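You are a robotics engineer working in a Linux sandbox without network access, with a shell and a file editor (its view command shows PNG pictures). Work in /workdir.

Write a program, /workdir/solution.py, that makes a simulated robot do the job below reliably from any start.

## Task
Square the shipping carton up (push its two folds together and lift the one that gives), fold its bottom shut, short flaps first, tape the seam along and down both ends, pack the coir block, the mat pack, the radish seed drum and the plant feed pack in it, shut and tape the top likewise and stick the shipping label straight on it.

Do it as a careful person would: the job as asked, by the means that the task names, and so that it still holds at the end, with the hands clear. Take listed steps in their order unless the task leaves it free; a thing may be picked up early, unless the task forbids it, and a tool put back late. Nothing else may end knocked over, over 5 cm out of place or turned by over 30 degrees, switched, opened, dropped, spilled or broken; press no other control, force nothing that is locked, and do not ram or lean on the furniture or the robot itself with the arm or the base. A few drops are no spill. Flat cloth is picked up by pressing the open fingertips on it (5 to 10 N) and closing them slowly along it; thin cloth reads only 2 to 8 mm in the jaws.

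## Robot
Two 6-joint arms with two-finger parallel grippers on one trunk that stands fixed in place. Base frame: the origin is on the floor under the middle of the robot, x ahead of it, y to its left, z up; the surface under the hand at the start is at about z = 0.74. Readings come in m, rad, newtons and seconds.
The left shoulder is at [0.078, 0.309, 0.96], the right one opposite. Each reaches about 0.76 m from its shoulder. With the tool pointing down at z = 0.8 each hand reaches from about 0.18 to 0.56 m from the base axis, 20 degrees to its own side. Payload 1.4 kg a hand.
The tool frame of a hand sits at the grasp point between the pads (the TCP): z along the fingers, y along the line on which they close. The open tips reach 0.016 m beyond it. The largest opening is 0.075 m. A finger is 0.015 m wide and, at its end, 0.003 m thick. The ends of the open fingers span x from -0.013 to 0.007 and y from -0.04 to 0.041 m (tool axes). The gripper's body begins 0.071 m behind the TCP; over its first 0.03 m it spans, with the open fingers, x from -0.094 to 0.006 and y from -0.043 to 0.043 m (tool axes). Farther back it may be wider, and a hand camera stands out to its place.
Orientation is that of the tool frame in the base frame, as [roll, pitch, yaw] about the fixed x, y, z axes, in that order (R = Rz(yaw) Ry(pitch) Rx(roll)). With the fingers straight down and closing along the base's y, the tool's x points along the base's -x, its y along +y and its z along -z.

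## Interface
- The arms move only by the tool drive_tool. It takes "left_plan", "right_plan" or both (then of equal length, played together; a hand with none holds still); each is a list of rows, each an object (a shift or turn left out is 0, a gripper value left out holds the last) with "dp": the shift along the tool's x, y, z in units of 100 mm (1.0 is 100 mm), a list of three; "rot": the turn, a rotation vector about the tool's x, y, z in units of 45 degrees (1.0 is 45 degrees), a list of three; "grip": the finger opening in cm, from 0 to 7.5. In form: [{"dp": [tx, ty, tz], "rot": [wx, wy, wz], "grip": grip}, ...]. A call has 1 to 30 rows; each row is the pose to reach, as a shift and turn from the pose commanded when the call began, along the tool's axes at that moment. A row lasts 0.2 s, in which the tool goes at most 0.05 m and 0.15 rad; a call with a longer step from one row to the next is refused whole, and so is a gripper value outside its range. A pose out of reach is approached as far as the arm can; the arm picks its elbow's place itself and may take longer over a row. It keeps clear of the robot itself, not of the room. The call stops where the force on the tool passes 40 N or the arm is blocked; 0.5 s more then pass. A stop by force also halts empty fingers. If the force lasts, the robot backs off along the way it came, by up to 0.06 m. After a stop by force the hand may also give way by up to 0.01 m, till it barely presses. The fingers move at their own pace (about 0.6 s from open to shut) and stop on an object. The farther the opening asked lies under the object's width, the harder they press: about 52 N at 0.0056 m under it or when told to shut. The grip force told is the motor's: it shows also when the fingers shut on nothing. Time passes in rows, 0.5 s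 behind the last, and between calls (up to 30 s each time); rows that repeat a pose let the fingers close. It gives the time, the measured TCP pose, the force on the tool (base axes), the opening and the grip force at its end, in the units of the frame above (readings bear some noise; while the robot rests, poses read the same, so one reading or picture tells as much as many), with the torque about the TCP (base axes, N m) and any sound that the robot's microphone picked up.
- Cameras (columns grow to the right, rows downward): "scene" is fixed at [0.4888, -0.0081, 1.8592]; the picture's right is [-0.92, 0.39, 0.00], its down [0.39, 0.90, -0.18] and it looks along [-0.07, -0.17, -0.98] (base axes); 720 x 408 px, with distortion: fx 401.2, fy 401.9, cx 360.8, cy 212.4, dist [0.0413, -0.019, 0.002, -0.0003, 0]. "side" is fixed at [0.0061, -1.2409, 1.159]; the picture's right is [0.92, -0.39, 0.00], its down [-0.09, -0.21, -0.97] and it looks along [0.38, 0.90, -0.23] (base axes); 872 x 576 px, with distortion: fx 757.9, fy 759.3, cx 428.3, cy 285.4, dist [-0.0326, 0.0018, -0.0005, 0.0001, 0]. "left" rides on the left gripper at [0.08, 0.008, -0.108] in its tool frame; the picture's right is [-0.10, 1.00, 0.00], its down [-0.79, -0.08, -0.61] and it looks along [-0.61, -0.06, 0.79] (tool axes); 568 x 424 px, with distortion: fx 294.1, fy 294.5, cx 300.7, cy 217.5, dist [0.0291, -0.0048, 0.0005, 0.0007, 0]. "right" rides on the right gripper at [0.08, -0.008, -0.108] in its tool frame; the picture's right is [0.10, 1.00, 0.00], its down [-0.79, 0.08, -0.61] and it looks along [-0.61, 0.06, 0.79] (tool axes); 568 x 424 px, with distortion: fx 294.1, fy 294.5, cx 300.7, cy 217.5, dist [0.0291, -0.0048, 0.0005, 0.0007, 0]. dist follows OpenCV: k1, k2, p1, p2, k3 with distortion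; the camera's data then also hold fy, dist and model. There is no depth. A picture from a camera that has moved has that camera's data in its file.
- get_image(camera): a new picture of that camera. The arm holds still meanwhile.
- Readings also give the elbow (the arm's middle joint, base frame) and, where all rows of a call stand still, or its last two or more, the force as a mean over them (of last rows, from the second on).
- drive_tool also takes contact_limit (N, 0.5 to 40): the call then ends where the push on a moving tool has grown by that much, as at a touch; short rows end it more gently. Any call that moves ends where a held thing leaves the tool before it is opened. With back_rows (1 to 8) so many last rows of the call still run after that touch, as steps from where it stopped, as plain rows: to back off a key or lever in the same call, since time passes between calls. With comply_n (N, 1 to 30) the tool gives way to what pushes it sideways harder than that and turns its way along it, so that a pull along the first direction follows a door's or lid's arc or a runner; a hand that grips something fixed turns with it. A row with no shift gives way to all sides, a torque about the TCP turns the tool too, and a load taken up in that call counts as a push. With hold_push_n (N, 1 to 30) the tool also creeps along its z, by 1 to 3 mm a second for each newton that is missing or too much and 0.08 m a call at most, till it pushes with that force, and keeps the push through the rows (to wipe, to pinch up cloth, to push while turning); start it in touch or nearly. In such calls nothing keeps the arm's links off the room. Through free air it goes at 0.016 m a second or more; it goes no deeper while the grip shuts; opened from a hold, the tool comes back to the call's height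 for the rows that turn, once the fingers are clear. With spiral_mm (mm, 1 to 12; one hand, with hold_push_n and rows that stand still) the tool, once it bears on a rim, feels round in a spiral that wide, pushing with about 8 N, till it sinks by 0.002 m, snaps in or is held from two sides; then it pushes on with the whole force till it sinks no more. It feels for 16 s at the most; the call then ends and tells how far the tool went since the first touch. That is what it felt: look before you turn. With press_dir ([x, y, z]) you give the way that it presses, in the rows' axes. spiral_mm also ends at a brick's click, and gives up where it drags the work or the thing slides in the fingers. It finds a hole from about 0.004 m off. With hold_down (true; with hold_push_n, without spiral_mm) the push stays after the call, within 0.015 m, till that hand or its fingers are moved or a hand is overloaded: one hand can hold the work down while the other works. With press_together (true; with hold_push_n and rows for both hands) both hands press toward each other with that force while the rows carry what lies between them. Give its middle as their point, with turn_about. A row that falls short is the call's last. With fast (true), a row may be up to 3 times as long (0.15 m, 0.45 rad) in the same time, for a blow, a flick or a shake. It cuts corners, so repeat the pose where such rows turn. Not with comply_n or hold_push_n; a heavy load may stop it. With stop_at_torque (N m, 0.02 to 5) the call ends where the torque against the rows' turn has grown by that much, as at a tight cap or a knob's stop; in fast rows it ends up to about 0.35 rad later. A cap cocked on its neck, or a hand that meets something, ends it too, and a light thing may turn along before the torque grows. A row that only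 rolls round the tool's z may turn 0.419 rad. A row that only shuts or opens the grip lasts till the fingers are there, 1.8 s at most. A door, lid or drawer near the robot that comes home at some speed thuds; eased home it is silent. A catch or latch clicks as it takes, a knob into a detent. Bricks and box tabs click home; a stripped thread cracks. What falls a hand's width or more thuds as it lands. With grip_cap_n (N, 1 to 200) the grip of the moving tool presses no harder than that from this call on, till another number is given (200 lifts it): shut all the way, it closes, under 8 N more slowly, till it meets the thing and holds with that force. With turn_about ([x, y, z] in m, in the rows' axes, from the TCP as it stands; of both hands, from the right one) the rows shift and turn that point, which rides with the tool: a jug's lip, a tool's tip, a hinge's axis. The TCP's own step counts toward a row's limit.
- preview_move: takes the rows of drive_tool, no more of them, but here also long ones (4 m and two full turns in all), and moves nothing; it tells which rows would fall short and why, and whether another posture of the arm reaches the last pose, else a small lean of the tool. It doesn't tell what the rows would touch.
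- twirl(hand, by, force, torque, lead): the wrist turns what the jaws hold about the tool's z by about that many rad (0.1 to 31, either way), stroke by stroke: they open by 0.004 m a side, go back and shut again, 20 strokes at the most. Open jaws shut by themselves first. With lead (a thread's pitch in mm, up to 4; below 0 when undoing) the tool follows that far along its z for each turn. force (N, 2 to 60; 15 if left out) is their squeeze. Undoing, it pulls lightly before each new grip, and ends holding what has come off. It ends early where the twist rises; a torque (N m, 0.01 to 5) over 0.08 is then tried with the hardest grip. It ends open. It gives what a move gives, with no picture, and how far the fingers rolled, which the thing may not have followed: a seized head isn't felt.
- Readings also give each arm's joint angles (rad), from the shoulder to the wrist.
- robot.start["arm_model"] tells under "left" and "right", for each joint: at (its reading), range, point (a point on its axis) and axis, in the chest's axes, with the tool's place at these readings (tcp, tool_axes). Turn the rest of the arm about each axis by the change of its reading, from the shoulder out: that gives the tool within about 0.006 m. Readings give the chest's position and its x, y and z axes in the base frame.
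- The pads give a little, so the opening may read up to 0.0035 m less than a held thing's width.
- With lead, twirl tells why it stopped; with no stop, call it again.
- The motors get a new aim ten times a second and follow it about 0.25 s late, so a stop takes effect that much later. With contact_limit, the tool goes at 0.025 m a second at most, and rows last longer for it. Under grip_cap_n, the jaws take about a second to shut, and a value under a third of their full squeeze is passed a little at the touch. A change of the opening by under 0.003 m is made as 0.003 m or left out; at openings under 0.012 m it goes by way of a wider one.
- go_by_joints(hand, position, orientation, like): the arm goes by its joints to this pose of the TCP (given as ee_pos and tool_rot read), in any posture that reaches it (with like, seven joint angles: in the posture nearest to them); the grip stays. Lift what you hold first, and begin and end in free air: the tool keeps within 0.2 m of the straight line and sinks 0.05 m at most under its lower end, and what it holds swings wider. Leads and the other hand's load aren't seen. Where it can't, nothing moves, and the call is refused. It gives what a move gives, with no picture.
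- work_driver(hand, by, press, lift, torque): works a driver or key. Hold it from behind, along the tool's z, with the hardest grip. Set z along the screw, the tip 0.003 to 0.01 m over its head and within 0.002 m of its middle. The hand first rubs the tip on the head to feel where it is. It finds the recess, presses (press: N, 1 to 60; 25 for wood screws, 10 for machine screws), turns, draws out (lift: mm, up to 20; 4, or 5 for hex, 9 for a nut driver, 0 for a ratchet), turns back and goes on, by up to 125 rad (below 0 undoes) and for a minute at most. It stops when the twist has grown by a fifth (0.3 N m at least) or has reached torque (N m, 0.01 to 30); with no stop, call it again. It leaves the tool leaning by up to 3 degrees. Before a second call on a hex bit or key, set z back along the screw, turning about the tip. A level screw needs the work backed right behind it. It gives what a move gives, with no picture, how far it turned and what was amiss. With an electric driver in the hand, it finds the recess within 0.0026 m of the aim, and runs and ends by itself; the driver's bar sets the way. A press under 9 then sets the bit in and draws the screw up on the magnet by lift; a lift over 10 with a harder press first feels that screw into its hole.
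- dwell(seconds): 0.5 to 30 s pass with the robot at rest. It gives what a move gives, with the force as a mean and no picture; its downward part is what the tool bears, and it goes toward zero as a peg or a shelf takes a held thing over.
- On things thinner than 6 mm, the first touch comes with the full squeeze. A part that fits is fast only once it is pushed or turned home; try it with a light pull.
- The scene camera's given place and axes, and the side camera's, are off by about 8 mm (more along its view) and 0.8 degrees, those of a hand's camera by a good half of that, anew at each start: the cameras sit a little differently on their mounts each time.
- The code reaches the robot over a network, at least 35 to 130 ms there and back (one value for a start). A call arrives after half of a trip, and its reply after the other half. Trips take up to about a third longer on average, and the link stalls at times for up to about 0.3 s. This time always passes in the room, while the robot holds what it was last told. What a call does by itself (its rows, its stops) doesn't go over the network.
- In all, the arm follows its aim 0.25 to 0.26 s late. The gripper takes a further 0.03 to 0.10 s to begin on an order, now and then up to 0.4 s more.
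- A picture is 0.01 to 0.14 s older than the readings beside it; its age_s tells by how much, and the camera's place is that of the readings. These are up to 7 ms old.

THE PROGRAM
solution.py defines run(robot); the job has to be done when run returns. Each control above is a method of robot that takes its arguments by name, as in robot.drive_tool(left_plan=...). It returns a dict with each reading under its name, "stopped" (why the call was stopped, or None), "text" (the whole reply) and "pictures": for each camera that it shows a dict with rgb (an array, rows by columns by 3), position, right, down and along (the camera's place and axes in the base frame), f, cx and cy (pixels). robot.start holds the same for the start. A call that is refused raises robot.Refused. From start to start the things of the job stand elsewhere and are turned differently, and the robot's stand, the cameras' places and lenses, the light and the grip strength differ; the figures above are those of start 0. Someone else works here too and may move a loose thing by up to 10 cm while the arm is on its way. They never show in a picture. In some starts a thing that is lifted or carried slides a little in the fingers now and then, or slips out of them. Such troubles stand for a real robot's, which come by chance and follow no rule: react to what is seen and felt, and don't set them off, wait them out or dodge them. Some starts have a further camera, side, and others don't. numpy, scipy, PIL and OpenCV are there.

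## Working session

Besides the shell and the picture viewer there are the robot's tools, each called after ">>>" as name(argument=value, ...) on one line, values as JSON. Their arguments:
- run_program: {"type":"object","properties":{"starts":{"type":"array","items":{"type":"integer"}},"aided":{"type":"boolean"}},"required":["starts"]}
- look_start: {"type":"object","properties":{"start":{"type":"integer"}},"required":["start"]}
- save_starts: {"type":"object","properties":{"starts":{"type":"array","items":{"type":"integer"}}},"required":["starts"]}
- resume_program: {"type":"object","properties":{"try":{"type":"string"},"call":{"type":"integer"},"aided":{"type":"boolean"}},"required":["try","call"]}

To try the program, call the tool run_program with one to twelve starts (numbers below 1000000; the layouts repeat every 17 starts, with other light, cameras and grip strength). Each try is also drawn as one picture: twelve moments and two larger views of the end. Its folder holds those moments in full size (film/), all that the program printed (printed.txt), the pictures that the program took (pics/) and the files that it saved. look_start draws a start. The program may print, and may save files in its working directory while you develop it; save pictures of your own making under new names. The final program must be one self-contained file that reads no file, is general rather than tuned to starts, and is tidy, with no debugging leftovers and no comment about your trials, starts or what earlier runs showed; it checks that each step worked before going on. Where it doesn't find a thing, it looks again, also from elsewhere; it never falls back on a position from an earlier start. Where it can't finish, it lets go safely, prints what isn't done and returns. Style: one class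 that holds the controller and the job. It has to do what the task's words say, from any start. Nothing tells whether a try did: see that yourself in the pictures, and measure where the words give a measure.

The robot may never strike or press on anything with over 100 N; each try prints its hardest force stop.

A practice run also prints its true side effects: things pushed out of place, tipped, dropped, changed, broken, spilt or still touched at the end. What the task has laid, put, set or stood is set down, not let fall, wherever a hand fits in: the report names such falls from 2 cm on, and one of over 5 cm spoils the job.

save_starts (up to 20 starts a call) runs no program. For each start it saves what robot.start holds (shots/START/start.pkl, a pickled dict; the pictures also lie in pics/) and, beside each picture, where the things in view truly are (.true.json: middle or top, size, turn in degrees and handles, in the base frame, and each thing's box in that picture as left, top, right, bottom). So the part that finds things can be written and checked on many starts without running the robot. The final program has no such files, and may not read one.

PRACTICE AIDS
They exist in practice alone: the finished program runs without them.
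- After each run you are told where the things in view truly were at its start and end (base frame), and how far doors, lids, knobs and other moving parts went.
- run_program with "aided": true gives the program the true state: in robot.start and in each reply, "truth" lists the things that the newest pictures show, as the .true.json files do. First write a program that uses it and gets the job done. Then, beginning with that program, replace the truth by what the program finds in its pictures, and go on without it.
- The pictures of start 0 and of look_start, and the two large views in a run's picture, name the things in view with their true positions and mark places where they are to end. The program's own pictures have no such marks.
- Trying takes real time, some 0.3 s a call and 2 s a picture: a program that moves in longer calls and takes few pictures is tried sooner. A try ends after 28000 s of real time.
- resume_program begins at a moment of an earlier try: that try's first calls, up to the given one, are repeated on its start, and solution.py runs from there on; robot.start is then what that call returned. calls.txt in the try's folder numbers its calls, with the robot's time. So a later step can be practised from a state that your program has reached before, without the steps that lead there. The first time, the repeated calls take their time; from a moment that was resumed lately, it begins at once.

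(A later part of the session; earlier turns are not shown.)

```bash
cd /workdir; cat > an2.py <<'EOF'
from base import *
from scipy.optimize import least_squares
np.set_printoptions(precision=2,suppress=True,linewidth=200)
rec=pickle.load(open('runs/004_start0/rec.pkl','rb'))
h='right'
def pts(q):
    o,p,R=links(q,h)
    return [(o[0]+o[1])/2,(o[1]+o[2])/2,(o[2]+o[3])/2,o[3]+0.06*R[:,2],p-0.08*R[:,0]]
M=A(1.5,1.0,0.6,0.8,0.45)
def tau(q):
    f=lambda q:9.81*M@np.array(pts(q))[:,2]
    return np.array([-(f(q+1e-5*e)-f(q))/1e-5 for e in np.eye(6)])
data=[]
for cmd,l in rec[7:8]+rec[14:]:
    g=[t for t in l['truth'] if t['name']=='green tape gun'][0]
    q=ik(np.array(l[h+'_ee_pos']),rpy2R(l[h+'_tool_rot']),h)[0]
    q=np.delete(l[h+'_joint angles'],2)
    data.append((q,tau(q),np.array(g['centre']),np.array(g['handles'][0]),g['tilt']))
def res(x,mode):
    o=[]
    for q,t,c,hd,tl in data:
        qt=q+x[6:12]*D*(mode>0)+(x[12:18]*t*D if mode>1 else 0)+(x[18:24]*np.tanh(t/0.1)*D if mode>2 else 0)
        p,R=fk(qt,h); G=R@Rv(x[3:6]*D)@DOWN; ph=p+R@(x[:3]/1000)
        o+=list((ph-hd)*1000)+list((ph+G@[0.093,0.017,0]-c)*1000)+[np.arccos(abs(G[2,2]))/D-min(tl,180-tl)]
    return np.r_[o,x[6:]*0.3]
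for mode in range(4):
    r=least_squares(res,np.zeros(24),args=(mode,),loss='soft_l1')
    e=r.fun[:-18].reshape(-1,7)
    print(mode,e.std(0)); print(r.x.reshape(-1,6)[:mode+1])
EOF
python3 an2.py
```

```text
0 [1.89 4.46 4.73 1.83 4.62 4.48 1.08]
[[20.96 -1.15  0.63 -0.89  1.55 -1.77]]
1 [1.43 4.61 2.87 1.46 4.87 2.84 0.48]
[[21.57 -1.1   0.62 -0.21  2.84 -1.89]
 [-0.23 -1.36  2.02 -2.59 -0.29  0.  ]]
2 [1.29 4.27 1.73 1.41 4.72 1.69 0.6 ]
[[20.86 -2.01  3.66  0.06  3.   -1.85]
 [-0.08 -3.85  3.4  -2.89  0.03 -0.  ]
 [-0.    0.2  -0.13  0.18  2.37  1.11]]
3 [1.47 4.07 1.63 1.41 4.48 1.47 0.55]
[[20.54 -1.97  3.49  0.02  2.89 -1.79]
 [-0.15 -1.87  1.93 -2.98  0.03  0.  ]
 [ 0.    0.2  -0.21  0.11  0.33  0.56]
 [-0.   -1.87  1.93  0.23  1.1   0.13]]
```

```bash
cd /workdir; cat >> an2.py <<'EOF'
for k in range(1,len(data)):
    print(np.array([data[k][0][0],data[k][0][0]-data[k-1][0][0],e[k,1],e[k,4]]),end=' ' if k%4 else '\n')
EOF
python3 an2.py | tail -12
```

```text
[ 0.04 -0.6  -0.64  0.08] [0.15 0.11 1.27 0.76] [-0.49 -0.64  5.46  6.18] [ 0.79  1.28 -5.69 -6.79]
[-0.74 -1.53  7.08  7.  ] [-0.46  0.28  0.71  0.6 ] [-0.58 -0.13  2.05  0.4 ] [ 0.52  1.1  -3.15 -5.03]
[-0.54 -1.06  3.51  4.95] [-0.42  0.12  1.61  1.3 ] [-0.41  0.    1.79  2.21] [-0.12  0.29  1.9   2.45]
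[-0.12  0.    1.98  2.93] [-0.66 -0.54  2.94  3.83] [ 0.5   1.16 -2.92 -3.42] [ 0.1  -0.4  -7.21 -6.98]
[ 0.34  0.24 -7.08 -7.36] [-0.34 -0.68  0.39 -1.34] [-0.62 -0.29  6.23  6.79] [-0.56  0.07  5.75  6.04]
[-0.32  0.24  0.43  0.94] [ 0.33  0.65 -7.72 -7.66] [ 0.46  0.13 -6.12 -7.55] [ 0.27 -0.19 -3.73 -4.32]
[ 0.61  0.34 -3.5  -3.33] [ 0.3  -0.31 -6.4  -5.58] [ 0.47  0.16 -2.85 -5.1 ] [ 0.19 -0.28 -5.45 -7.43]
[ 0.34  0.15 -3.39 -3.3 ] [-0.76 -1.1   2.92  3.04] [ 0.27  1.03 -3.26 -5.55] [ 0.66  0.39 -5.69 -6.23]
[ 0.69  0.03 -5.26 -5.95] [ 0.12 -0.57 -0.16 -0.01] [-0.45 -0.57  5.37  5.45] [ 0.1   0.55 -0.56 -0.93]
[-0.13 -0.23  0.39  1.09] [-0.69 -0.56  3.26  3.05] [-0.02  0.66 -2.46 -2.97] [-0.14 -0.12  1.75  1.63]
[-0.63 -0.48  2.72  2.97] [-0.72 -0.09  1.43  1.7 ] [-0.28  0.43  0.3   0.45] [ 0.41  0.69 -3.83 -4.99]
[-0.08 -0.48  0.92  0.95] 
```

```bash
cd /workdir; python3 - <<'EOF'
src=open('an2.py').read().split('def res')[0]
exec(src)
names=['off','comp','back','gain','quad','base','dir']
def res(x,mode):
    o=[]; P={n:(x[6+6*mode.index(n):][:6] if n in mode else np.zeros(6)) for n in names}
    for k,(q,t,c,hd,tl) in enumerate(data):
        dq=q-A(0,0.5,1.4,0,1.57,0); dr=np.sign(q-data[k-1][0])
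        qt=q+D*(P['off']+P['comp']*t+P['back']*np.tanh(t/0.1)+P['gain']*np.sin(dq)+P['quad']*(1-np.cos(dq))+P['dir']*dr)
        p,R=fk(qt,h); B=Rv(P['base'][3:]*D); b=A(0.06,-0.3,0.9); p=b+B@(p-b)+P['base'][:3]/300; R=B@R
        G=R@Rv(x[3:6]*D)@DOWN; ph=p+R@(x[:3]/1000)
        o+=list((ph-hd)*1000)+list((ph+G@[0.093,0.017,0]-c)*1000)+[np.arccos(abs(G[2,2]))/D-min(tl,180-tl)]
    return np.r_[o,x[6:]*0.3]
for mode in (['off','gain'],['off','base'],['off','gain','comp'],['off','gain','comp','dir'],['off','gain','comp','dir','back','quad']):
    r=least_squares(res,np.zeros(6+6*len(mode)),args=(mode,),loss='soft_l1')
    e=r.fun[:len(data)*7].reshape(-1,7)
    print(mode,e.std(0)); print(r.x.reshape(-1,6))
EOF
```

```text
['off', 'gain'] [1.41 1.52 1.59 1.47 1.41 1.35 0.47]
[[20.17 -2.13  3.91  0.04  3.12 -1.95]
 [-0.05 -1.5   2.49 -2.62 -0.16  0.  ]
 [ 1.55  1.7  -0.16 -0.03 -0.97  0.07]]
['off', 'base'] [0.81 1.22 0.72 0.84 1.34 0.74 0.34]
[[20.38 -1.99  2.82 -0.16  3.32 -1.98]
 [-0.01  1.38  0.02 -2.6   0.05  0.  ]
 [-2.71  0.31 -0.71  0.11 -1.43 -0.01]]
['off', 'gain', 'comp'] [1.29 1.46 1.52 1.27 1.4  1.34 0.47]
[[19.91 -1.98  4.75  0.04  3.09 -1.91]
 [-0.06 -2.39  2.52 -2.93 -0.11 -0.  ]
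 [ 1.53  1.24  0.02  0.26 -0.23  0.  ]
 [ 0.    0.08 -0.02  0.3   1.08  0.84]]
['off', 'gain', 'comp', 'dir'] [1.25 1.31 1.5  1.21 1.26 1.31 0.46]
[[19.83 -1.93  4.7   0.03  3.06 -1.93]
 [-0.06 -2.55  2.55 -3.02 -0.16  0.  ]
 [ 1.71  1.17  0.16  0.39  0.23  0.19]
 [ 0.    0.1  -0.04  0.35  1.24  0.82]
 [-0.14 -0.05 -0.01  0.02 -0.17 -0.13]]
['off', 'gain', 'comp', 'dir', 'back', 'quad'] [1.4  1.17 1.08 1.15 1.22 0.88 0.47]
[[19.66 -2.1   5.07  0.01  3.04 -2.14]
 [ 0.04 -0.55  0.81 -2.78 -0.17  0.  ]
 [ 1.68  1.45  0.08  0.26  0.35  0.27]
 [-0.   -0.04  0.11  0.01  1.29  0.5 ]
 [-0.13 -0.07 -0.04  0.01 -0.16 -0.22]
 [-0.   -0.55  0.81  0.26  0.08 -0.03]
 [-0.78 -3.62  0.37 -0.19  1.24  0.68]]
```

```bash
cd /workdir; cat > e3.py <<'EOF'
def run(robot):
    t0=time.time()
    c=Ctl(robot)
    Q={h:ik(*c.cmd[h],h)[0] for h in SG}
    def go(q1,fr):
        c.play({h:[(*fk(Q[h]+(q1[h]-Q[h])*a,h),None) for a in fr] for h in SG})
        for h in SG:
            log('   ',h[0],'dq',np.round((q1[h]-Q[h])/D,1),'err',np.round((c.q(h)-q1[h])/D,2)); Q[h]=q1[h].copy()
    def ease(q1):
        m=max(max(np.abs(q1[h]-Q[h]).sum() for h in SG),0.1); n=int(m/0.1*1.3)+3
        t=np.arange(1,n+1)/n; return np.sin(t*np.pi/2)
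    try:
        q0=ik(A(0.38,0.25,0.86),Ry(-20*D)@DOWN,'left')[0]
        B=lambda q:{h:q for h in SG}
        go(B(q0),ease(B(q0)))
        c.dwell(1.0)
        for h in SG: log('   dwell err',np.round((c.q(h)-q0)/D,2))
        st=A(0.25,0.5,-0.5,1.2,0.7,0.7)*D; q=q0
        for s in [1]*8+[-1]*9+[1]*7:
            q=q+s*st; go(B(q),[0.5,1])
        rng=np.random.default_rng(2); k=0
        while k<22:
            q=Q['left']+rng.choice([-1,1],6)*rng.uniform(0.1,0.4,6)
            p,R=fk(q,'left')
            if not(0.25<p[0]<0.6 and 0.15<p[1]<0.5 and 0.88<p[2]<1.1) or ik(p,R,'left')[1]<0.2 or R[2,2]>0: continue
            go(B(q),ease(B(q))); k+=1
    finally:
        c.save(); log('real',time.time()-t0)
EOF
cat base.py e3.py > solution.py; ./dry.py 5
```

```text
dry ok 48 135.2
```

>>> run_program(starts=[5,15,1], aided=true)

```text
start 5: the program ran to its end; ended at 142 s after 49 calls; force stops 0; side effects: none; picture: runs/005_start5/film.png
truly, at the start (base frame, m): shipping carton middle [0.406, 0.003, 0.746], turned -92.0 degrees; coir block middle [0.597, 0.152, 0.76], turned 82.0 degrees; shipping carton inside top [0.361, 0.005, 0.822], turned -92.0 degrees; mat pack middle [0.628, 0.032, 0.758], turned -19.0 degrees; radish seed drum middle [0.606, -0.323, 0.766], turned 131.0 degrees; plant feed pack middle [0.614, -0.239, 0.765], turned -28.0 degrees; shipping label middle [0.417, 0.313, 0.819], turned -92.0 degrees; green tape gun middle [0.447, -0.461, 0.773], turned 2.0 degrees; shipping carton left bottom flap middle [0.322, 0.037, 0.752], turned to 0.0 degrees (shut 90.0, open 0.0); shipping carton front bottom flap middle [0.317, 0.007, 0.746], turned to 0.0 degrees (shut 90.0, open 0.0); shipping carton left wall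 middle [0.407, 0.033, 0.752], turned to 2.0 degrees (shut 90.0, open 0.0); label feeder middle [0.443, 0.312, 0.781], turned -92.0 degrees; shipping carton left top flap middle [0.492, 0.03, 0.752], turned to 0.0 degrees (shut 90.0, open 0.0); shipping carton back bottom flap middle [0.311, -0.143, 0.755], turned to 0.0 degrees (shut 90.0, open 0.0); shipping carton front top flap middle [0.494, 0.0, 0.746], turned to 0.0 degrees (shut 90.0, open 0.0); shipping carton back wall middle [0.4, -0.147, 0.755], turned to 178.0 degrees (shut 90.0, open 0.0)
truly, at the end (base frame, m): shipping carton middle [0.406, 0.003, 0.746], turned -92.0 degrees; coir block middle [0.597, 0.152, 0.76], turned 82.0 degrees; shipping carton inside top [0.361, 0.005, 0.822], turned -92.0 degrees; mat pack middle [0.628, 0.032, 0.758], turned -19.0 degrees; radish seed drum middle [0.606, -0.323, 0.766], turned 131.0 degrees; plant feed pack middle [0.614, -0.239, 0.765], turned -28.0 degrees; shipping label middle [0.417, 0.313, 0.819], turned -92.0 degrees; label feeder middle [0.443, 0.312, 0.781], turned -92.0 degrees; green tape gun middle [0.447, -0.461, 0.773], turned 2.0 degrees; shipping carton back wall middle [0.4, -0.147, 0.755], turned to 178.0 degrees (shut 90.0, open 0.0); shipping carton right bottom flap middle [0.314, -0.173, 0.748], turned to -0.0 degrees (shut 90.0, open 0.0); shipping carton back top flap middle [0.489, -0.15, 0.755], turned to 0.0 degrees (shut 90.0, open 0.0); shipping carton back bottom flap middle [0.311, -0.143, 0.755], turned to 0.0 degrees (shut 90.0, open 0.0); shipping carton left wall middle [0.407, 0.033, 0.752], turned to 2.0 degrees (shut 90.0, open 0.0); shipping carton left top flap middle [0.492, 0.03, 0.752], turned to 0.0 degrees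 (shut 90.0, open 0.0); shipping carton left bottom flap middle [0.322, 0.037, 0.752], turned to 0.0 degrees (shut 90.0, open 0.0)
truly, parts that move: shipping carton left bottom flap turns from 90 (shut) to 0 (open) degrees: 0 at the start, 0 to 0 on the way, 0 at the end; shipping carton front bottom flap turns from 90 (shut) to 0 (open) degrees: 0 at the start, 0 to 0 on the way, 0 at the end; shipping carton left wall turns from 90 (shut) to 0 (open) degrees: 2 at the start, 2 to 2 on the way, 2 at the end; shipping carton left top flap turns from 90 (shut) to 0 (open) degrees: 0 at the start, 0 to 0 on the way, 0 at the end; shipping carton back bottom flap turns from 90 (shut) to 0 (open) degrees: 0 at the start, 0 to 0 on the way, 0 at the end; shipping carton front top flap turns from 90 (shut) to 0 (open) degrees: 0 at the start, 0 to 0 on the way, 0 at the end; shipping carton back wall turns from 90 (shut) to 0 (open) degrees: 178 at the start, 178 to 178 on the way, 178 at the end; shipping carton right wall turns from 90 (shut) to 0 (open) degrees: 2 at the start, 2 to 2 on the way, 2 at the end

start 15: the program ran to its end; ended at 141 s after 49 calls; force stops 0; side effects: none; picture: runs/005_start15/film.png
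truly, at the start (base frame, m): shipping carton middle [0.463, 0.052, 0.747], turned -71.0 degrees; coir block middle [0.679, 0.22, 0.761], turned 120.0 degrees; shipping carton inside top [0.421, 0.038, 0.823], turned -71.0 degrees; mat pack middle [0.56, 0.253, 0.759], turned 26.0 degrees; radish seed drum middle [0.702, 0.031, 0.767], turned -50.0 degrees; plant feed pack middle [0.73, -0.052, 0.766], turned 47.0 degrees; shipping label middle [0.32, 0.48, 0.82], turned -105.0 degrees; label feeder middle [0.346, 0.473, 0.782], turned -105.0 degrees; shipping carton left wall middle [0.453, 0.081, 0.753], turned to 2.0 degrees (shut 90.0, open 0.0); shipping carton left bottom flap middle [0.373, 0.053, 0.753], turned to 0.0 degrees (shut 90.0, open 0.0); shipping carton left top flap middle [0.533, 0.109, 0.753], turned to 0.0 degrees (shut 90.0, open 0.0); shipping carton front bottom flap middle [0.379, 0.023, 0.747], turned to 0.0 degrees (shut 90.0, open 0.0); shipping carton front top flap middle [0.547, 0.081, 0.747], turned to 0.0 degrees (shut 90.0, open 0.0); shipping carton right bottom flap middle [0.441, -0.146, 0.749], turned to -0.0 degrees (shut 90.0, open 0.0); shipping carton back bottom flap middle [0.428, -0.118, 0.756], turned to 0.0 degrees (shut 90.0, open 0.0); shipping carton back wall middle [0.512, -0.089, 0.756], turned to 178.0 degrees (shut 90.0, open 0.0)
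truly, at the end (base frame, m): shipping carton middle [0.463, 0.052, 0.747], turned -71.0 degrees; coir block middle [0.679, 0.22, 0.761], turned 120.0 degrees; shipping carton inside top [0.421, 0.038, 0.823], turned -71.0 degrees; mat pack middle [0.56, 0.253, 0.759], turned 26.0 degrees; radish seed drum middle [0.702, 0.031, 0.767], turned -50.0 degrees; plant feed pack middle [0.73, -0.052, 0.766], turned 47.0 degrees; shipping label middle [0.32, 0.48, 0.82], turned -105.0 degrees; label feeder middle [0.346, 0.473, 0.782], turned -105.0 degrees; shipping carton back bottom flap middle [0.428, -0.118, 0.756], turned to 0.0 degrees (shut 90.0, open 0.0); shipping carton left top flap middle [0.533, 0.109, 0.753], turned to 0.0 degrees (shut 90.0, open 0.0); shipping carton left wall middle [0.453, 0.081, 0.753], turned to 2.0 degrees (shut 90.0, open 0.0); shipping carton back wall middle [0.512, -0.089, 0.756], turned to 178.0 degrees (shut 90.0, open 0.0); shipping carton left bottom flap middle [0.373, 0.053, 0.753], turned to 0.0 degrees (shut 90.0, open 0.0); shipping carton front top flap middle [0.547, 0.081, 0.747], turned to 0.0 degrees (shut 90.0, open 0.0); green tape gun middle [0.702, -0.243, 0.774], turned 19.0 degrees; shipping carton front bottom flap middle [0.379, 0.023, 0.747], turned to 0.0 degrees (shut 90.0, open 0.0)
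truly, parts that move: shipping carton left wall turns from 90 (shut) to 0 (open) degrees: 2 at the start, 2 to 2 on the way, 2 at the end; shipping carton left bottom flap turns from 90 (shut) to 0 (open) degrees: 0 at the start, 0 to 0 on the way, 0 at the end; shipping carton left top flap turns from 90 (shut) to 0 (open) degrees: 0 at the start, 0 to 0 on the way, 0 at the end; shipping carton front bottom flap turns from 90 (shut) to 0 (open) degrees: 0 at the start, 0 to 0 on the way, 0 at the end; shipping carton front top flap turns from 90 (shut) to 0 (open) degrees: 0 at the start, 0 to 0 on the way, 0 at the end; shipping carton right bottom flap turns from 90 (shut) to 0 (open) degrees: -0 at the start, -0 to -0 on the way, -0 at the end; shipping carton back bottom flap turns from 90 (shut) to 0 (open) degrees: 0 at the start, 0 to 0 on the way, 0 at the end; shipping carton back wall turns from 90 (shut) to 0 (open) degrees: 178 at the start, 178 to 178 on the way, 178 at the end

start 1: the program ran to its end; ended at 141 s after 49 calls; force stops 0; side effects: none; picture: runs/005_start1/film.png
truly, at the start (base frame, m): shipping carton middle [0.48, 0.073, 0.741], turned -76.0 degrees; coir block middle [0.695, 0.125, 0.755], turned 68.0 degrees; shipping carton inside top [0.437, 0.062, 0.818], turned -76.0 degrees; mat pack middle [0.532, 0.293, 0.753], turned -153.0 degrees; radish seed drum middle [0.747, -0.077, 0.761], turned -159.0 degrees; plant feed pack middle [0.726, -0.174, 0.76], turned -60.0 degrees; shipping label middle [0.405, 0.374, 0.815], turned -76.0 degrees; label feeder middle [0.43, 0.38, 0.777], turned -76.0 degrees; shipping carton back bottom flap middle [0.43, -0.094, 0.75], turned to 0.0 degrees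 (shut 90.0, open 0.0); shipping carton front bottom flap middle [0.394, 0.051, 0.741], turned to 0.0 degrees (shut 90.0, open 0.0); shipping carton left bottom flap middle [0.39, 0.081, 0.748], turned to 0.0 degrees (shut 90.0, open 0.0); shipping carton right bottom flap middle [0.441, -0.122, 0.744], turned to -0.0 degrees (shut 90.0, open 0.0); shipping carton left wall middle [0.473, 0.102, 0.748], turned to 2.0 degrees (shut 90.0, open 0.0); shipping carton left top flap middle [0.555, 0.123, 0.748], turned to 0.0 degrees (shut 90.0, open 0.0); shipping carton back wall middle [0.516, -0.073, 0.75], turned to 178.0 degrees (shut 90.0, open 0.0); shipping carton right wall middle [0.524, -0.102, 0.744], turned to 2.0 degrees (shut 90.0, open 0.0)
truly, at the end (base frame, m): shipping carton middle [0.48, 0.073, 0.741], turned -76.0 degrees; coir block middle [0.695, 0.125, 0.755], turned 68.0 degrees; shipping carton inside top [0.437, 0.062, 0.818], turned -76.0 degrees; mat pack middle [0.532, 0.293, 0.753], turned -153.0 degrees; radish seed drum middle [0.747, -0.077, 0.761], turned -159.0 degrees; plant feed pack middle [0.726, -0.174, 0.76], turned -60.0 degrees; shipping label middle [0.405, 0.374, 0.815], turned -76.0 degrees; label feeder middle [0.43, 0.38, 0.777], turned -76.0 degrees; shipping carton right bottom flap middle [0.441, -0.122, 0.744], turned to -0.0 degrees (shut 90.0, open 0.0); shipping carton left wall middle [0.473, 0.102, 0.748], turned to 2.0 degrees (shut 90.0, open 0.0); green tape gun middle [0.649, -0.361, 0.768], turned 18.0 degrees; shipping carton back bottom flap middle [0.43, -0.094, 0.75], turned to 0.0 degrees (shut 90.0, open 0.0); shipping carton left top flap middle [0.555, 0.123, 0.748], turned to 0.0 degrees (shut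 90.0, open 0.0); shipping carton left bottom flap middle [0.39, 0.081, 0.748], turned to 0.0 degrees (shut 90.0, open 0.0); shipping carton right wall middle [0.524, -0.102, 0.744], turned to 2.0 degrees (shut 90.0, open 0.0); shipping carton front top flap middle [0.566, 0.094, 0.741], turned to 0.0 degrees (shut 90.0, open 0.0)
truly, parts that move: shipping carton back bottom flap turns from 90 (shut) to 0 (open) degrees: 0 at the start, 0 to 0 on the way, 0 at the end; shipping carton front bottom flap turns from 90 (shut) to 0 (open) degrees: 0 at the start, 0 to 0 on the way, 0 at the end; shipping carton left bottom flap turns from 90 (shut) to 0 (open) degrees: 0 at the start, 0 to 0 on the way, 0 at the end; shipping carton right bottom flap turns from 90 (shut) to 0 (open) degrees: -0 at the start, -0 to -0 on the way, -0 at the end; shipping carton left wall turns from 90 (shut) to 0 (open) degrees: 2 at the start, 2 to 2 on the way, 2 at the end; shipping carton left top flap turns from 90 (shut) to 0 (open) degrees: 0 at the start, 0 to 0 on the way, 0 at the end; shipping carton back wall turns from 90 (shut) to 0 (open) degrees: 178 at the start, 178 to 178 on the way, 178 at the end; shipping carton right wall turns from 90 (shut) to 0 (open) degrees: 2 at the start, 2 to 2 on the way, 2 at the end
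```

```bash
cd /workdir; ls runs; tail -qn1 runs/00[5-7]*/log.txt
```

```text
002_start0
003_start0
004_start0
005_start1
005_start15
005_start5
real 85.4785
real 86.3342
real 88.3029
```

```bash
cd /workdir; grep -E '^    (l |dwell)' runs/005_start5/log.txt | head -27 | sed 's/dq \[\([^,]*\),[^]]*\]/\1/'; cat > an3.py <<'EOF'
from base import *
import re
np.set_printoptions(precision=2,suppress=True,linewidth=200)
for s in (5,15,1):
  t=open(f'runs/005_start{s}/log.txt').read()
  for h in 'lr':
    a=np.array([eval(x)+eval(y) for x,y in re.findall(h+r' dq (\[.*?\]) err (\[.*?\])',t)])[25:]
    S=np.sign(a[:,:6]);E=a[:,6:]
    f=np.array([np.polyfit(S[:,i],E[:,i],1) for i in range(6)])
    print(s,h,'fric',-f[:,0],'bias',f[:,1],'sd',(E-S*f[:,0]-f[:,1]).std(0))
EOF
python3 an3.py
```

```text
    l -31.0 err [0.44, -1.01, -0.73, 1.18, -0.77, 0.99]
    l 0.3 err [0.19, -1.16, -0.18, -0.02, -1.07, 0.29]
    l 0.3 err [0.05, -1.49, 0.32, -1.22, -0.97, -0.29]
    l 0.3 err [-0.08, -1.08, 0.82, -1.28, -1.09, -0.88]
    l 0.3 err [-0.27, -1.0, 1.15, -1.27, -1.16, -1.0]
    l 0.3 err [-0.41, -1.27, 1.37, -1.38, -1.0, -1.02]
    l 0.3 err [-0.66, -1.2, 1.24, -1.38, -1.36, -1.32]
    l 0.3 err [-0.62, -1.3, 1.33, -1.32, -1.2, -1.21]
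    l 0.3 err [-0.47, -1.4, 1.43, -1.49, -1.1, -1.0]
    l -0.3 err [-0.34, -0.78, 0.82, -0.4, -0.4, -0.41]
    l -0.3 err [-0.09, -0.4, 0.26, 0.8, 0.19, 0.17]
    l -0.3 err [-0.12, 0.1, -0.24, 1.31, 0.71, 0.7]
    l -0.3 err [0.13, 0.49, -0.74, 1.31, 1.01, 0.77]
    l -0.3 err [0.32, 0.99, -0.78, 1.48, 1.03, 1.01]
    l -0.3 err [0.34, 1.43, -0.94, 1.53, 1.04, 0.97]
    l -0.3 err [0.42, 1.53, -0.98, 1.58, 0.94, 0.92]
    l -0.3 err [0.32, 1.8, -1.13, 1.58, 0.89, 0.99]
    l -0.3 err [0.29, 1.61, -1.18, 1.81, 0.9, 0.72]
    l 0.3 err [0.04, 1.11, -0.56, 0.38, 0.09, 0.02]
    l 0.3 err [-0.21, 0.61, -0.06, -0.82, -0.5, -0.68]
    l 0.3 err [-0.18, 0.23, 0.44, -0.88, -0.8, -0.81]
    l 0.3 err [-0.31, -0.16, 1.05, -1.22, -1.21, -0.99]
    l 0.3 err [-0.56, -0.66, 1.15, -1.27, -1.11, -0.89]
    l 0.3 err [-0.3, -1.16, 1.42, -1.38, -1.0, -1.02]
    l 0.3 err [-0.43, -1.37, 1.35, -1.21, -1.3, -1.09]
    l 7.3 err [-0.29, 1.38, 1.27, 1.56, 0.79, -0.89]
    l -13.2 err [0.5, -1.59, 1.72, -1.53, 1.15, 1.12]
5 l fric [0.43 1.51 1.01 1.34 1.1  0.93] bias [-0.1   0.06  0.14  0.11 -0.07 -0.13] sd [0.22 0.27 0.29 0.2  0.23 0.28]
5 r fric [0.49 1.35 1.12 1.19 0.94 0.86] bias [-0.07  0.06  0.05  0.2  -0.08 -0.06] sd [0.26 0.3  0.2  0.16 0.27 0.23]
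15 l fric [0.44 1.48 1.02 1.46 0.94 0.77] bias [-0.08  0.07  0.14  0.09  0.03 -0.06] sd [0.23 0.28 0.21 0.19 0.17 0.23]
15 r fric [0.56 1.49 1.03 1.19 1.   1.  ] bias [-0.05  0.16  0.01  0.16 -0.01 -0.11] sd [0.23 0.2  0.24 0.17 0.19 0.26]
1 l fric [0.46 1.56 1.13 1.3  1.24 0.93] bias [-0.1   0.09  0.12  0.15 -0.06 -0.04] sd [0.25 0.28 0.27 0.19 0.19 0.24]
1 r fric [0.55 1.49 1.02 1.23 0.93 0.74] bias [-0.1   0.11  0.08  0.12 -0.04 -0.08] sd [0.23 0.29 0.23 0.21 0.21 0.25]
```

```bash
cd /workdir; cat > an4.py <<'EOF'
from base import *
from scipy.optimize import least_squares
np.set_printoptions(precision=3,suppress=True,linewidth=200)
rec=pickle.load(open('runs/004_start0/rec.pkl','rb'))
h='right'
def jac(q,h):
    p,R=fk(q,h); J=np.zeros((6,6))
    for i in range(6):
        p1,R1=fk(q+1e-5*np.eye(6)[i],h); J[:3,i]=(p1-p)/1e-5; J[3:,i]=rv(R1@R.T)/1e-5
    return J
dat=[]
for (c0,l0),(cmd,l) in zip(rec[13:],rec[14:]):
    qc=ik(*cmd[h],h)[0]; q=np.delete(l[h+'_joint angles'],2); dq=qc-ik(*c0[h],h)[0]
    dat.append((q-qc,np.tanh(dq/0.05),dq/(l['clock']-l0['clock']-0.6),jac(q,h),fk(q,h)[1],np.r_[l[h+'_ft_force'],l[h+'_wrist_torque']]))
print('mean F',np.mean([d[5] for d in dat],0))
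def res(x):
    o=[]
    for e,s,v,J,R,W in dat:
        F=-Z*x[0]; t=J.T@np.r_[F,np.cross(R@x[1:4],F)]
        o+=list((t/np.r_[80,80,x[4:8]]-s*x[8:14]*D-v*x[14:20]-e)/D)
    return np.array(o)
r=least_squares(res,np.r_[5,-0.08,0,0,80,10,10,10,np.ones(6),np.zeros(6)],loss='soft_l1'); print(r.x[:4],r.x[4:8],r.x[8:14],r.x[14:]); print(r.fun.reshape(-1,6).std(0))
# what the reported wrench is
for h,run in (('left','005_start5'),):
    rec=pickle.load(open(f'runs/{run}/rec.pkl','rb'))
    for cmd,l in rec[:20:2]:
        qc=ik(*cmd[h],h)[0]; q=np.delete(l[h+'_joint angles'],2); J=jac(q,h)
        tau=A(80,80,80,10,10,10)*(q-qc)
        print(np.r_[l[h+'_ft_force'],l[h+'_wrist_torque']],np.linalg.solve(J.T,tau))
EOF
python3 an4.py
```

```text
mean F [-1.344 -0.033 -4.844  0.018  0.218  0.007]
[ 3.481 -0.121  0.027  0.077] [69.05  10.039 10.772  9.387] [0.399 1.382 1.422 1.361 0.928 0.199] [ 0.002 -0.01  -0.017  0.039  0.037  0.061]
[0.431 0.416 0.415 0.652 0.405 0.428]
[-0.1  -1.1   3.5  -0.08  0.12  0.07] [ 2.869 -2.017  7.906  0.392  1.294  0.075]
[-1.8  -0.1   1.9  -0.11 -0.02  0.03] [-4.823  0.05   3.509 -0.228 -0.981 -0.017]
[-5.6   0.9  -0.8  -0.11 -0.08 -0.09] [-9.921  3.022 -0.667 -0.801 -2.636 -0.331]
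[-6.8   3.6  -0.5  -0.11 -0.07 -0.09] [-13.76    5.491  -1.814  -1.259  -3.642  -0.465]
[-6.7   3.   -0.1  -0.12 -0.11 -0.11] [-13.525   6.693  -1.579  -1.502  -3.57   -0.54 ]
[-6.    2.   -1.1  -0.07 -0.1  -0.07] [-8.258  3.695 -0.705 -0.798 -2.108 -0.272]
[ 2.8  -2.2   0.9   0.09  0.08  0.1 ] [ 2.077 -0.467  1.386  0.218  0.734  0.223]
[ 6.1  -2.9  -0.1   0.08  0.1   0.1 ] [ 9.103 -4.16   0.792  0.99   2.494  0.412]
[ 6.8  -2.7  -0.2   0.11  0.13  0.09] [12.81  -5.137 -0.029  1.187  3.398  0.401]
[ 6.8  -2.2  -0.1   0.07  0.13  0.11] [14.542 -4.517  0.557  1.089  3.851  0.322]
```

```bash
cd /workdir
cat > ctl.py <<'EOF'
KP=A(80,80,80,10,10,10); FRIC=A(0.48,1.48,1.05,1.3,1.0,0.87)*D
def jac(q,h):
    sg=SG[h]; o,p,R=links(q,h); R1=Rz(-sg*q[0]); t=R1[:,1]
    ax=np.array([-sg*Z,t,t,t,-sg*(R1@Ry(q[1]+q[2]+q[3]))[:,0],-sg*R[:,2]])
    pt=np.array([A(0.06,0.3*sg,0.96),o[0],o[1],o[2],o[3],o[3]])
    return np.vstack([np.cross(ax,p-pt).T,ax.T]),R
def tfk(q,h,cal):
    p,R=fk(q+cal[:6],h); b=A(0.06,0.3*SG[h],0.9); B=Rv(cal[9:12])
    return b+B@(p-b)+cal[6:9],B@R
def tik(p,R,h,cal):
    b=A(0.06,0.3*SG[h],0.9); B=Rv(cal[9:12])
    q,m=ik(b+B.T@(p-cal[6:9]-b),B.T@R,h)
    return q-cal[:6],m
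class Arm:
    def __init__(s,h,q):
        s.h=h; s.qc=q.copy(); s.qd=q.copy(); s.s=np.zeros(6); s.b=np.zeros(6); s.cal=np.zeros(12)
        s.load=(0,np.zeros(3)); s.push=np.zeros(3); s.at=np.zeros(3); s.g=None
    def ff(s,q,push):
        J,R=jac(q,s.h); W=s.load[0]*Z
        return J.T@np.r_[W+push,np.cross(R@s.load[1],W)+np.cross(R@s.at,push)]/KP
    def pose(s): return tfk(s.qd,s.h,s.cal)
class C2(Ctl):
    """waypoint = (p,R[,grip[,push]])"""
    def __init__(s,robot):
        super().__init__(robot); s.a={h:Arm(h,ik(*s.meas(h),h)[0]) for h in SG}; s.t0=time.time(); s.snaps={}
    def true(s,h): return tfk(s.q(h),h,s.a[h].cal)
    def q(s,h): return ik(*s.meas(h),h)[0]
    def pose(s,h): return s.a[h].pose()
    def go(s,v=0.15,w=0.55,hold=0,joint=False,**kw):
        W={h:kw.pop(h) for h in SG if h in kw}
        W={h:(x if isinstance(x,list) else [x]) for h,x in W.items()}
        n=max(len(x) for x in W.values()); P={}
        for h,x in W.items():
            a=s.a[h]; L=[(*a.pose(),a.g,a.push)]
            for t in x+[x[-1]]*(n-len(x)):
                L.append((np.array(t[0],float),t[1],t[2] if len(t)>2 and t[2] is not None else L[-1][2],np.array(t[3],float) if len(t)>3 else np.zeros(3)))
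            P[h]=L
        def at(h,u):
            k=min(int(u),n-1); f=u-k; a,b=P[h][k],P[h][k+1]; cal=s.a[h].cal
            if joint:
                (qa,_),(qb,m)=tik(a[0],a[1],h,cal),tik(b[0],b[1],h,cal); q=qa+(qb-qa)*f
            else: q,m=tik(a[0]+(b[0]-a[0])*f,a[1]@Rv(rv(a[1].T@b[1])*f),h,cal)
            if m<0: raise Exception(f'unreachable {h} {b[0]} {q}')
            g=b[2] if a[2] is None or n==1 else a[2]+(b[2]-a[2])*f
            return q,g,a[3]+(b[3]-a[3])*f
        us=np.linspace(0,n,n*6+1); dt=np.full(n*6,0.01)
        for h in P:
            S=[at(h,u) for u in us]; F=[fk(q+s.a[h].ff(q,f),h) for q,g,f in S]
            dt=np.maximum(dt,[max(np.linalg.norm(a[0]-b[0])/v,np.linalg.norm(rv(a[1].T@b[1]))/w,np.abs(qa[0]-qb[0]).max()/(1.6*w)) for a,b,qa,qb in zip(F,F[1:],S,S[1:])])
        T=np.r_[0,np.cumsum(dt)]; m=int(np.ceil(T[-1]/0.2+1.4))
        wt=np.ones(m); wt[0]=0.6; wt[-1]=0.3; wt[-2]=min(wt[-2],0.7)
        U=np.interp(np.cumsum(wt)/wt.sum()*T[-1],T,us)
        return s.rows({h:[at(h,u) for u in list(U)+[n]*hold] for h in P},**kw)
    def rows(s,Q,**kw):
        paths={}
        for h,L in Q.items():
            a=s.a[h]; out=[]
            for q,g,f in L:
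                dq=q-a.qd; a.s=np.clip(a.s+np.clip(dq/(0.15*D),-1.2,1.2),-1,1); a.b=a.b*np.exp(-np.abs(dq).max()/0.3)
                a.qd=q; a.push=f; a.qc=np.clip(q+a.s*FRIC+a.b+a.ff(q,f),QLO+[0,0,0.3,0,0,0]+0.01,QHI-0.01)
                out.append((*fk(a.qc,h),g if g!=a.g else None)); a.g=g
            paths[h]=out
        k=0; prev=dict(s.cmd)
        while k<len(out):
            if any(np.linalg.norm(paths[h][k][0]-prev[h][0])>0.049 or np.linalg.norm(rv(prev[h][1].T@paths[h][k][1]))>0.147 for h in paths):
                for h in paths:
                    p,R,g=paths[h][k]; paths[h].insert(k,((p+prev[h][0])/2,prev[h][1]@Rv(rv(prev[h][1].T@R)/2),None))
            else: prev={h:paths[h][k] for h in paths}; k+=1
        r=s.play(paths,**kw)
        if r['stopped']:
            for h in Q: a=s.a[h]; a.qd=s.q(h); a.s*=0; a.b*=0
        s.snap()
        return r
    def snap(s):
        s.snaps[s.n]=pickle.dumps(({h:vars(a) for h,a in s.a.items()},s.cmd))
    def settle(s,*hs,n=1):
        for _ in range(n):
            for h in hs:
                a=s.a[h]; e=a.qd-s.q(h); big=np.abs(e)>0.12*D
                same=big&(np.sign(e)*a.s>0.9)
                a.b=a.b+np.where(same,e,0)+np.where(big&~same,np.sign(e)*np.maximum(np.abs(e)-FRIC*(1-np.sign(e)*a.s),0),0); a.s=np.where(big,np.sign(e),a.s)
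            s.rows({h:[(s.a[h].qd,s.a[h].g,s.a[h].push)]*2 for h in hs})
    def rel(s,h,d,g=None,push=(0,0,0),**kw):
        p,R=s.pose(h); return s.go(**{h:(p+d,R,g,push)},**kw)
    def grip(s,h,g,**kw):
        a=s.a[h]; return s.rows({h:[(a.qd,g,a.push)]},**kw)
    def state(s,hs):
        for h in hs:
            p,R=s.true(h); p0,R0=s.pose(h); l=s.last
            log(' ',s.n,l['clock'],h[0],np.round(p,3),'e',np.round((p-p0)*1000).astype(int),np.round(rv(R@R0.T)/D).astype(int),'F',np.round(l[h+'_ft_force']).astype(int),'gap',l[h+'_finger_gap'])
        for k,v in l.items():
            if not (k.startswith(('left_','right_','chest')) or k in('text','clock','pictures','truth') or 'joints allow' in k or v is None): log('    !',k,':',v)
        s.box()
    def box(s):
        T={t['name'].replace('shipping carton ',''):t for t in s.last.get('truth',[])}
        o=' '.join(''.join(w[0] for w in k.split())+'=%d'%t['now'] for k,t in sorted(T.items(),key=lambda x:x[0].split()[1:]+x[0].split()) if 'now' in t)
        b=T.get('shipping carton')
        if b: o+=f" {b['centre']} y{b['yaw']:.0f} t{b['tilt']}"
        if o!=getattr(s,'_o',None): log('      box',o)
        s._o=o
    def save(s):
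        pickle.dump(s.rec,open('rec.pkl','wb')); pickle.dump(s.snaps,open('snaps.pkl','wb')); log('real',time.time()-s.t0)
def run(robot):
    c=C2(robot)
    try: job(c)
    finally: c.save()
EOF
cat > e4.py <<'EOF'
def job(c):
    b=c.T['shipping carton']; O=A(*b['centre'][:2],b['foot_top_z'][0]); B=Rz((b['yaw']+90)*D); u=B@-Y; v=B@X
    P=lambda a,b,z:O+a*u+b*v+z*Z
    RL=B@Rx(15*D)@DOWN; RR=B@Rx(15*D)@DOWN
    tip=lambda p,R:p-R@[0,0,0.016]
    c.go(left=(tip(P(-0.135,0,0.06),RL),RL,0),right=(tip(P(0.285,0,0.06),RR),RR,0),joint=True)
    c.pic('left','right','side')
    c.go(left=(tip(P(-0.135,0,-0.012),RL),RL),right=(tip(P(0.285,0,-0.012),RR),RR),v=0.04)
    for h in SG:
        p,R=c.true(h); dz=O[2]-(p+R@[0,0,0.016])[2]; c.a[h].cal[8]+=dz; log(h,'dz',dz)
    c.go(left=(tip(P(-0.135,0,0),RL),RL),right=(tip(P(0.285,0,0),RR),RR),v=0.04)
    c.go(left=(tip(P(-0.105,0,-0.001),RL),RL),right=(tip(P(0.255,0,-0.001),RR),RR),v=0.03)
    c.pic('left','right')
    c.go(left=(tip(P(-0.105,0,0),RL),RL,0,4*u-3*Z),right=(tip(P(0.255,0,0),RR),RR,0,-4*u),v=0.03)
    c.pic('left','right','side')
    for th in (8,16,30,45,60,75,90,105,120):
        t=th*D; f=P(0.105+0.15*np.cos(t),0,0.15*np.sin(t)); R=B@Rx((15-th*0.4)*D)@DOWN
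        d=unit(P(-0.105,0,0)-f); k=max(1,4-th/15)
        c.go(right=(f-0.006*R[:,2],R,0,d*k),left=(tip(P(-0.105,0,0),RL),RL,0,k*u-3*Z),v=0.03)
        if th in(16,45,90,120): c.pic('side')
    c.rel('right',0.16*u,v=0.05); c.pic('side'); c.dwell(5); c.box(); c.dwell(10); c.box()
EOF
cat > mk <<'EOF'
#!/bin/bash
cd /workdir; cat base.py ctl.py ${@:2} > solution.py; ./dry.py $1 2>&1 | tail -4
EOF
chmod +x mk; ./mk 5 e4.py
```

```text
  File "/workdir/solution.py", line 172, in at
    if m<0: raise Exception(f'unreachable {h} {b[0]} {q}')
            ^^^^^^^^^^^^^^^^^^^^^^^^^^^^^^^^^^^^^^^^^^^^^^
Exception: unreachable right [ 0.40378552 -0.06041455  0.89423491] [0.62028915 1.01086056 0.80212104 1.58170354 1.88580206 0.6956019 ]
```

```bash
cd /workdir; sed -i 's/R=B@Rx((15-th\*0.4)\*D)@DOWN/R=B@Rx((15-th*0.3)*D)@Ry(-min(th,70)*0.45*D)@DOWN/' e4.py; ./mk 5 e4.py
```

```text
dry ok 15 32.5
```

>>> run_program(starts=[5], aided=true)

```text
start 5: the program ran to its end; ended at 49 s after 30 calls; force stops 0; side effects: order left is still touched; picture: runs/006_start5/film.png
truly, at the start (base frame, m): shipping carton middle [0.406, 0.003, 0.746], turned -92.0 degrees; coir block middle [0.597, 0.152, 0.76], turned 82.0 degrees; shipping carton inside top [0.361, 0.005, 0.822], turned -92.0 degrees; mat pack middle [0.628, 0.032, 0.758], turned -19.0 degrees; radish seed drum middle [0.606, -0.323, 0.766], turned 131.0 degrees; plant feed pack middle [0.614, -0.239, 0.765], turned -28.0 degrees; shipping label middle [0.417, 0.313, 0.819], turned -92.0 degrees; green tape gun middle [0.447, -0.461, 0.773], turned 2.0 degrees; shipping carton left bottom flap middle [0.322, 0.037, 0.752], turned to 0.0 degrees (shut 90.0, open 0.0); shipping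 carton front bottom flap middle [0.317, 0.007, 0.746], turned to 0.0 degrees (shut 90.0, open 0.0); shipping carton left wall middle [0.407, 0.033, 0.752], turned to 2.0 degrees (shut 90.0, open 0.0); label feeder middle [0.443, 0.312, 0.781], turned -92.0 degrees; shipping carton left top flap middle [0.492, 0.03, 0.752], turned to 0.0 degrees (shut 90.0, open 0.0); shipping carton back bottom flap middle [0.311, -0.143, 0.755], turned to 0.0 degrees (shut 90.0, open 0.0); shipping carton front top flap middle [0.494, 0.0, 0.746], turned to 0.0 degrees (shut 90.0, open 0.0); shipping carton back wall middle [0.4, -0.147, 0.755], turned to 178.0 degrees (shut 90.0, open 0.0)
truly, at the end (base frame, m): shipping carton middle [0.4, 0.051, 0.746], turned -94.0 degrees; coir block middle [0.597, 0.152, 0.76], turned 82.0 degrees; shipping carton inside top [0.356, 0.054, 0.822], turned -94.0 degrees; mat pack middle [0.628, 0.032, 0.758], turned -19.0 degrees; radish seed drum middle [0.606, -0.323, 0.766], turned 131.0 degrees; plant feed pack middle [0.614, -0.239, 0.765], turned -28.0 degrees; shipping label middle [0.417, 0.313, 0.819], turned -92.0 degrees; shipping carton left wall middle [0.403, 0.081, 0.752], turned to 2.0 degrees (shut 90.0, open 0.0); shipping carton left bottom flap middle [0.318, 0.087, 0.752], turned to 0.1 degrees (shut 90.0, open 0.0); shipping carton left top flap middle [0.487, 0.074, 0.752], turned to 0.1 degrees (shut 90.0, open 0.0); shipping carton front bottom flap middle [0.312, 0.057, 0.746], turned to 0.0 degrees (shut 90.0, open 0.0); shipping carton front top flap middle [0.489, 0.044, 0.746], turned to 0.0 degrees (shut 90.0, open 0.0); shipping carton right wall middle [0.387, -0.129, 0.748], turned to 2.0 degrees (shut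 90.0, open 0.0); label feeder middle [0.443, 0.312, 0.781], turned -92.0 degrees; shipping carton right top flap middle [0.471, -0.135, 0.748], turned to 0.0 degrees (shut 90.0, open 0.0); shipping carton back wall middle [0.389, -0.099, 0.755], turned to 178.0 degrees (shut 90.0, open 0.0)
truly, parts that move: shipping carton left bottom flap turns from 90 (shut) to 0 (open) degrees: 0 at the start, 0 to 0.1 on the way, 0.1 at the end; shipping carton front bottom flap turns from 90 (shut) to 0 (open) degrees: 0 at the start, 0 to 0 on the way, 0 at the end; shipping carton left wall turns from 90 (shut) to 0 (open) degrees: 2 at the start, 2 to 2.1 on the way, 2 at the end; shipping carton left top flap turns from 90 (shut) to 0 (open) degrees: 0 at the start, 0 to 0.1 on the way, 0.1 at the end; shipping carton back bottom flap turns from 90 (shut) to 0 (open) degrees: 0 at the start, 0 to 0 on the way, 0 at the end; shipping carton front top flap turns from 90 (shut) to 0 (open) degrees: 0 at the start, 0 to 0 on the way, 0 at the end; shipping carton back wall turns from 90 (shut) to 0 (open) degrees: 178 at the start, 177.9 to 178 on the way, 178 at the end; shipping carton right wall turns from 90 (shut) to 0 (open) degrees: 2 at the start, 2 to 2.1 on the way, 2 at the end
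```

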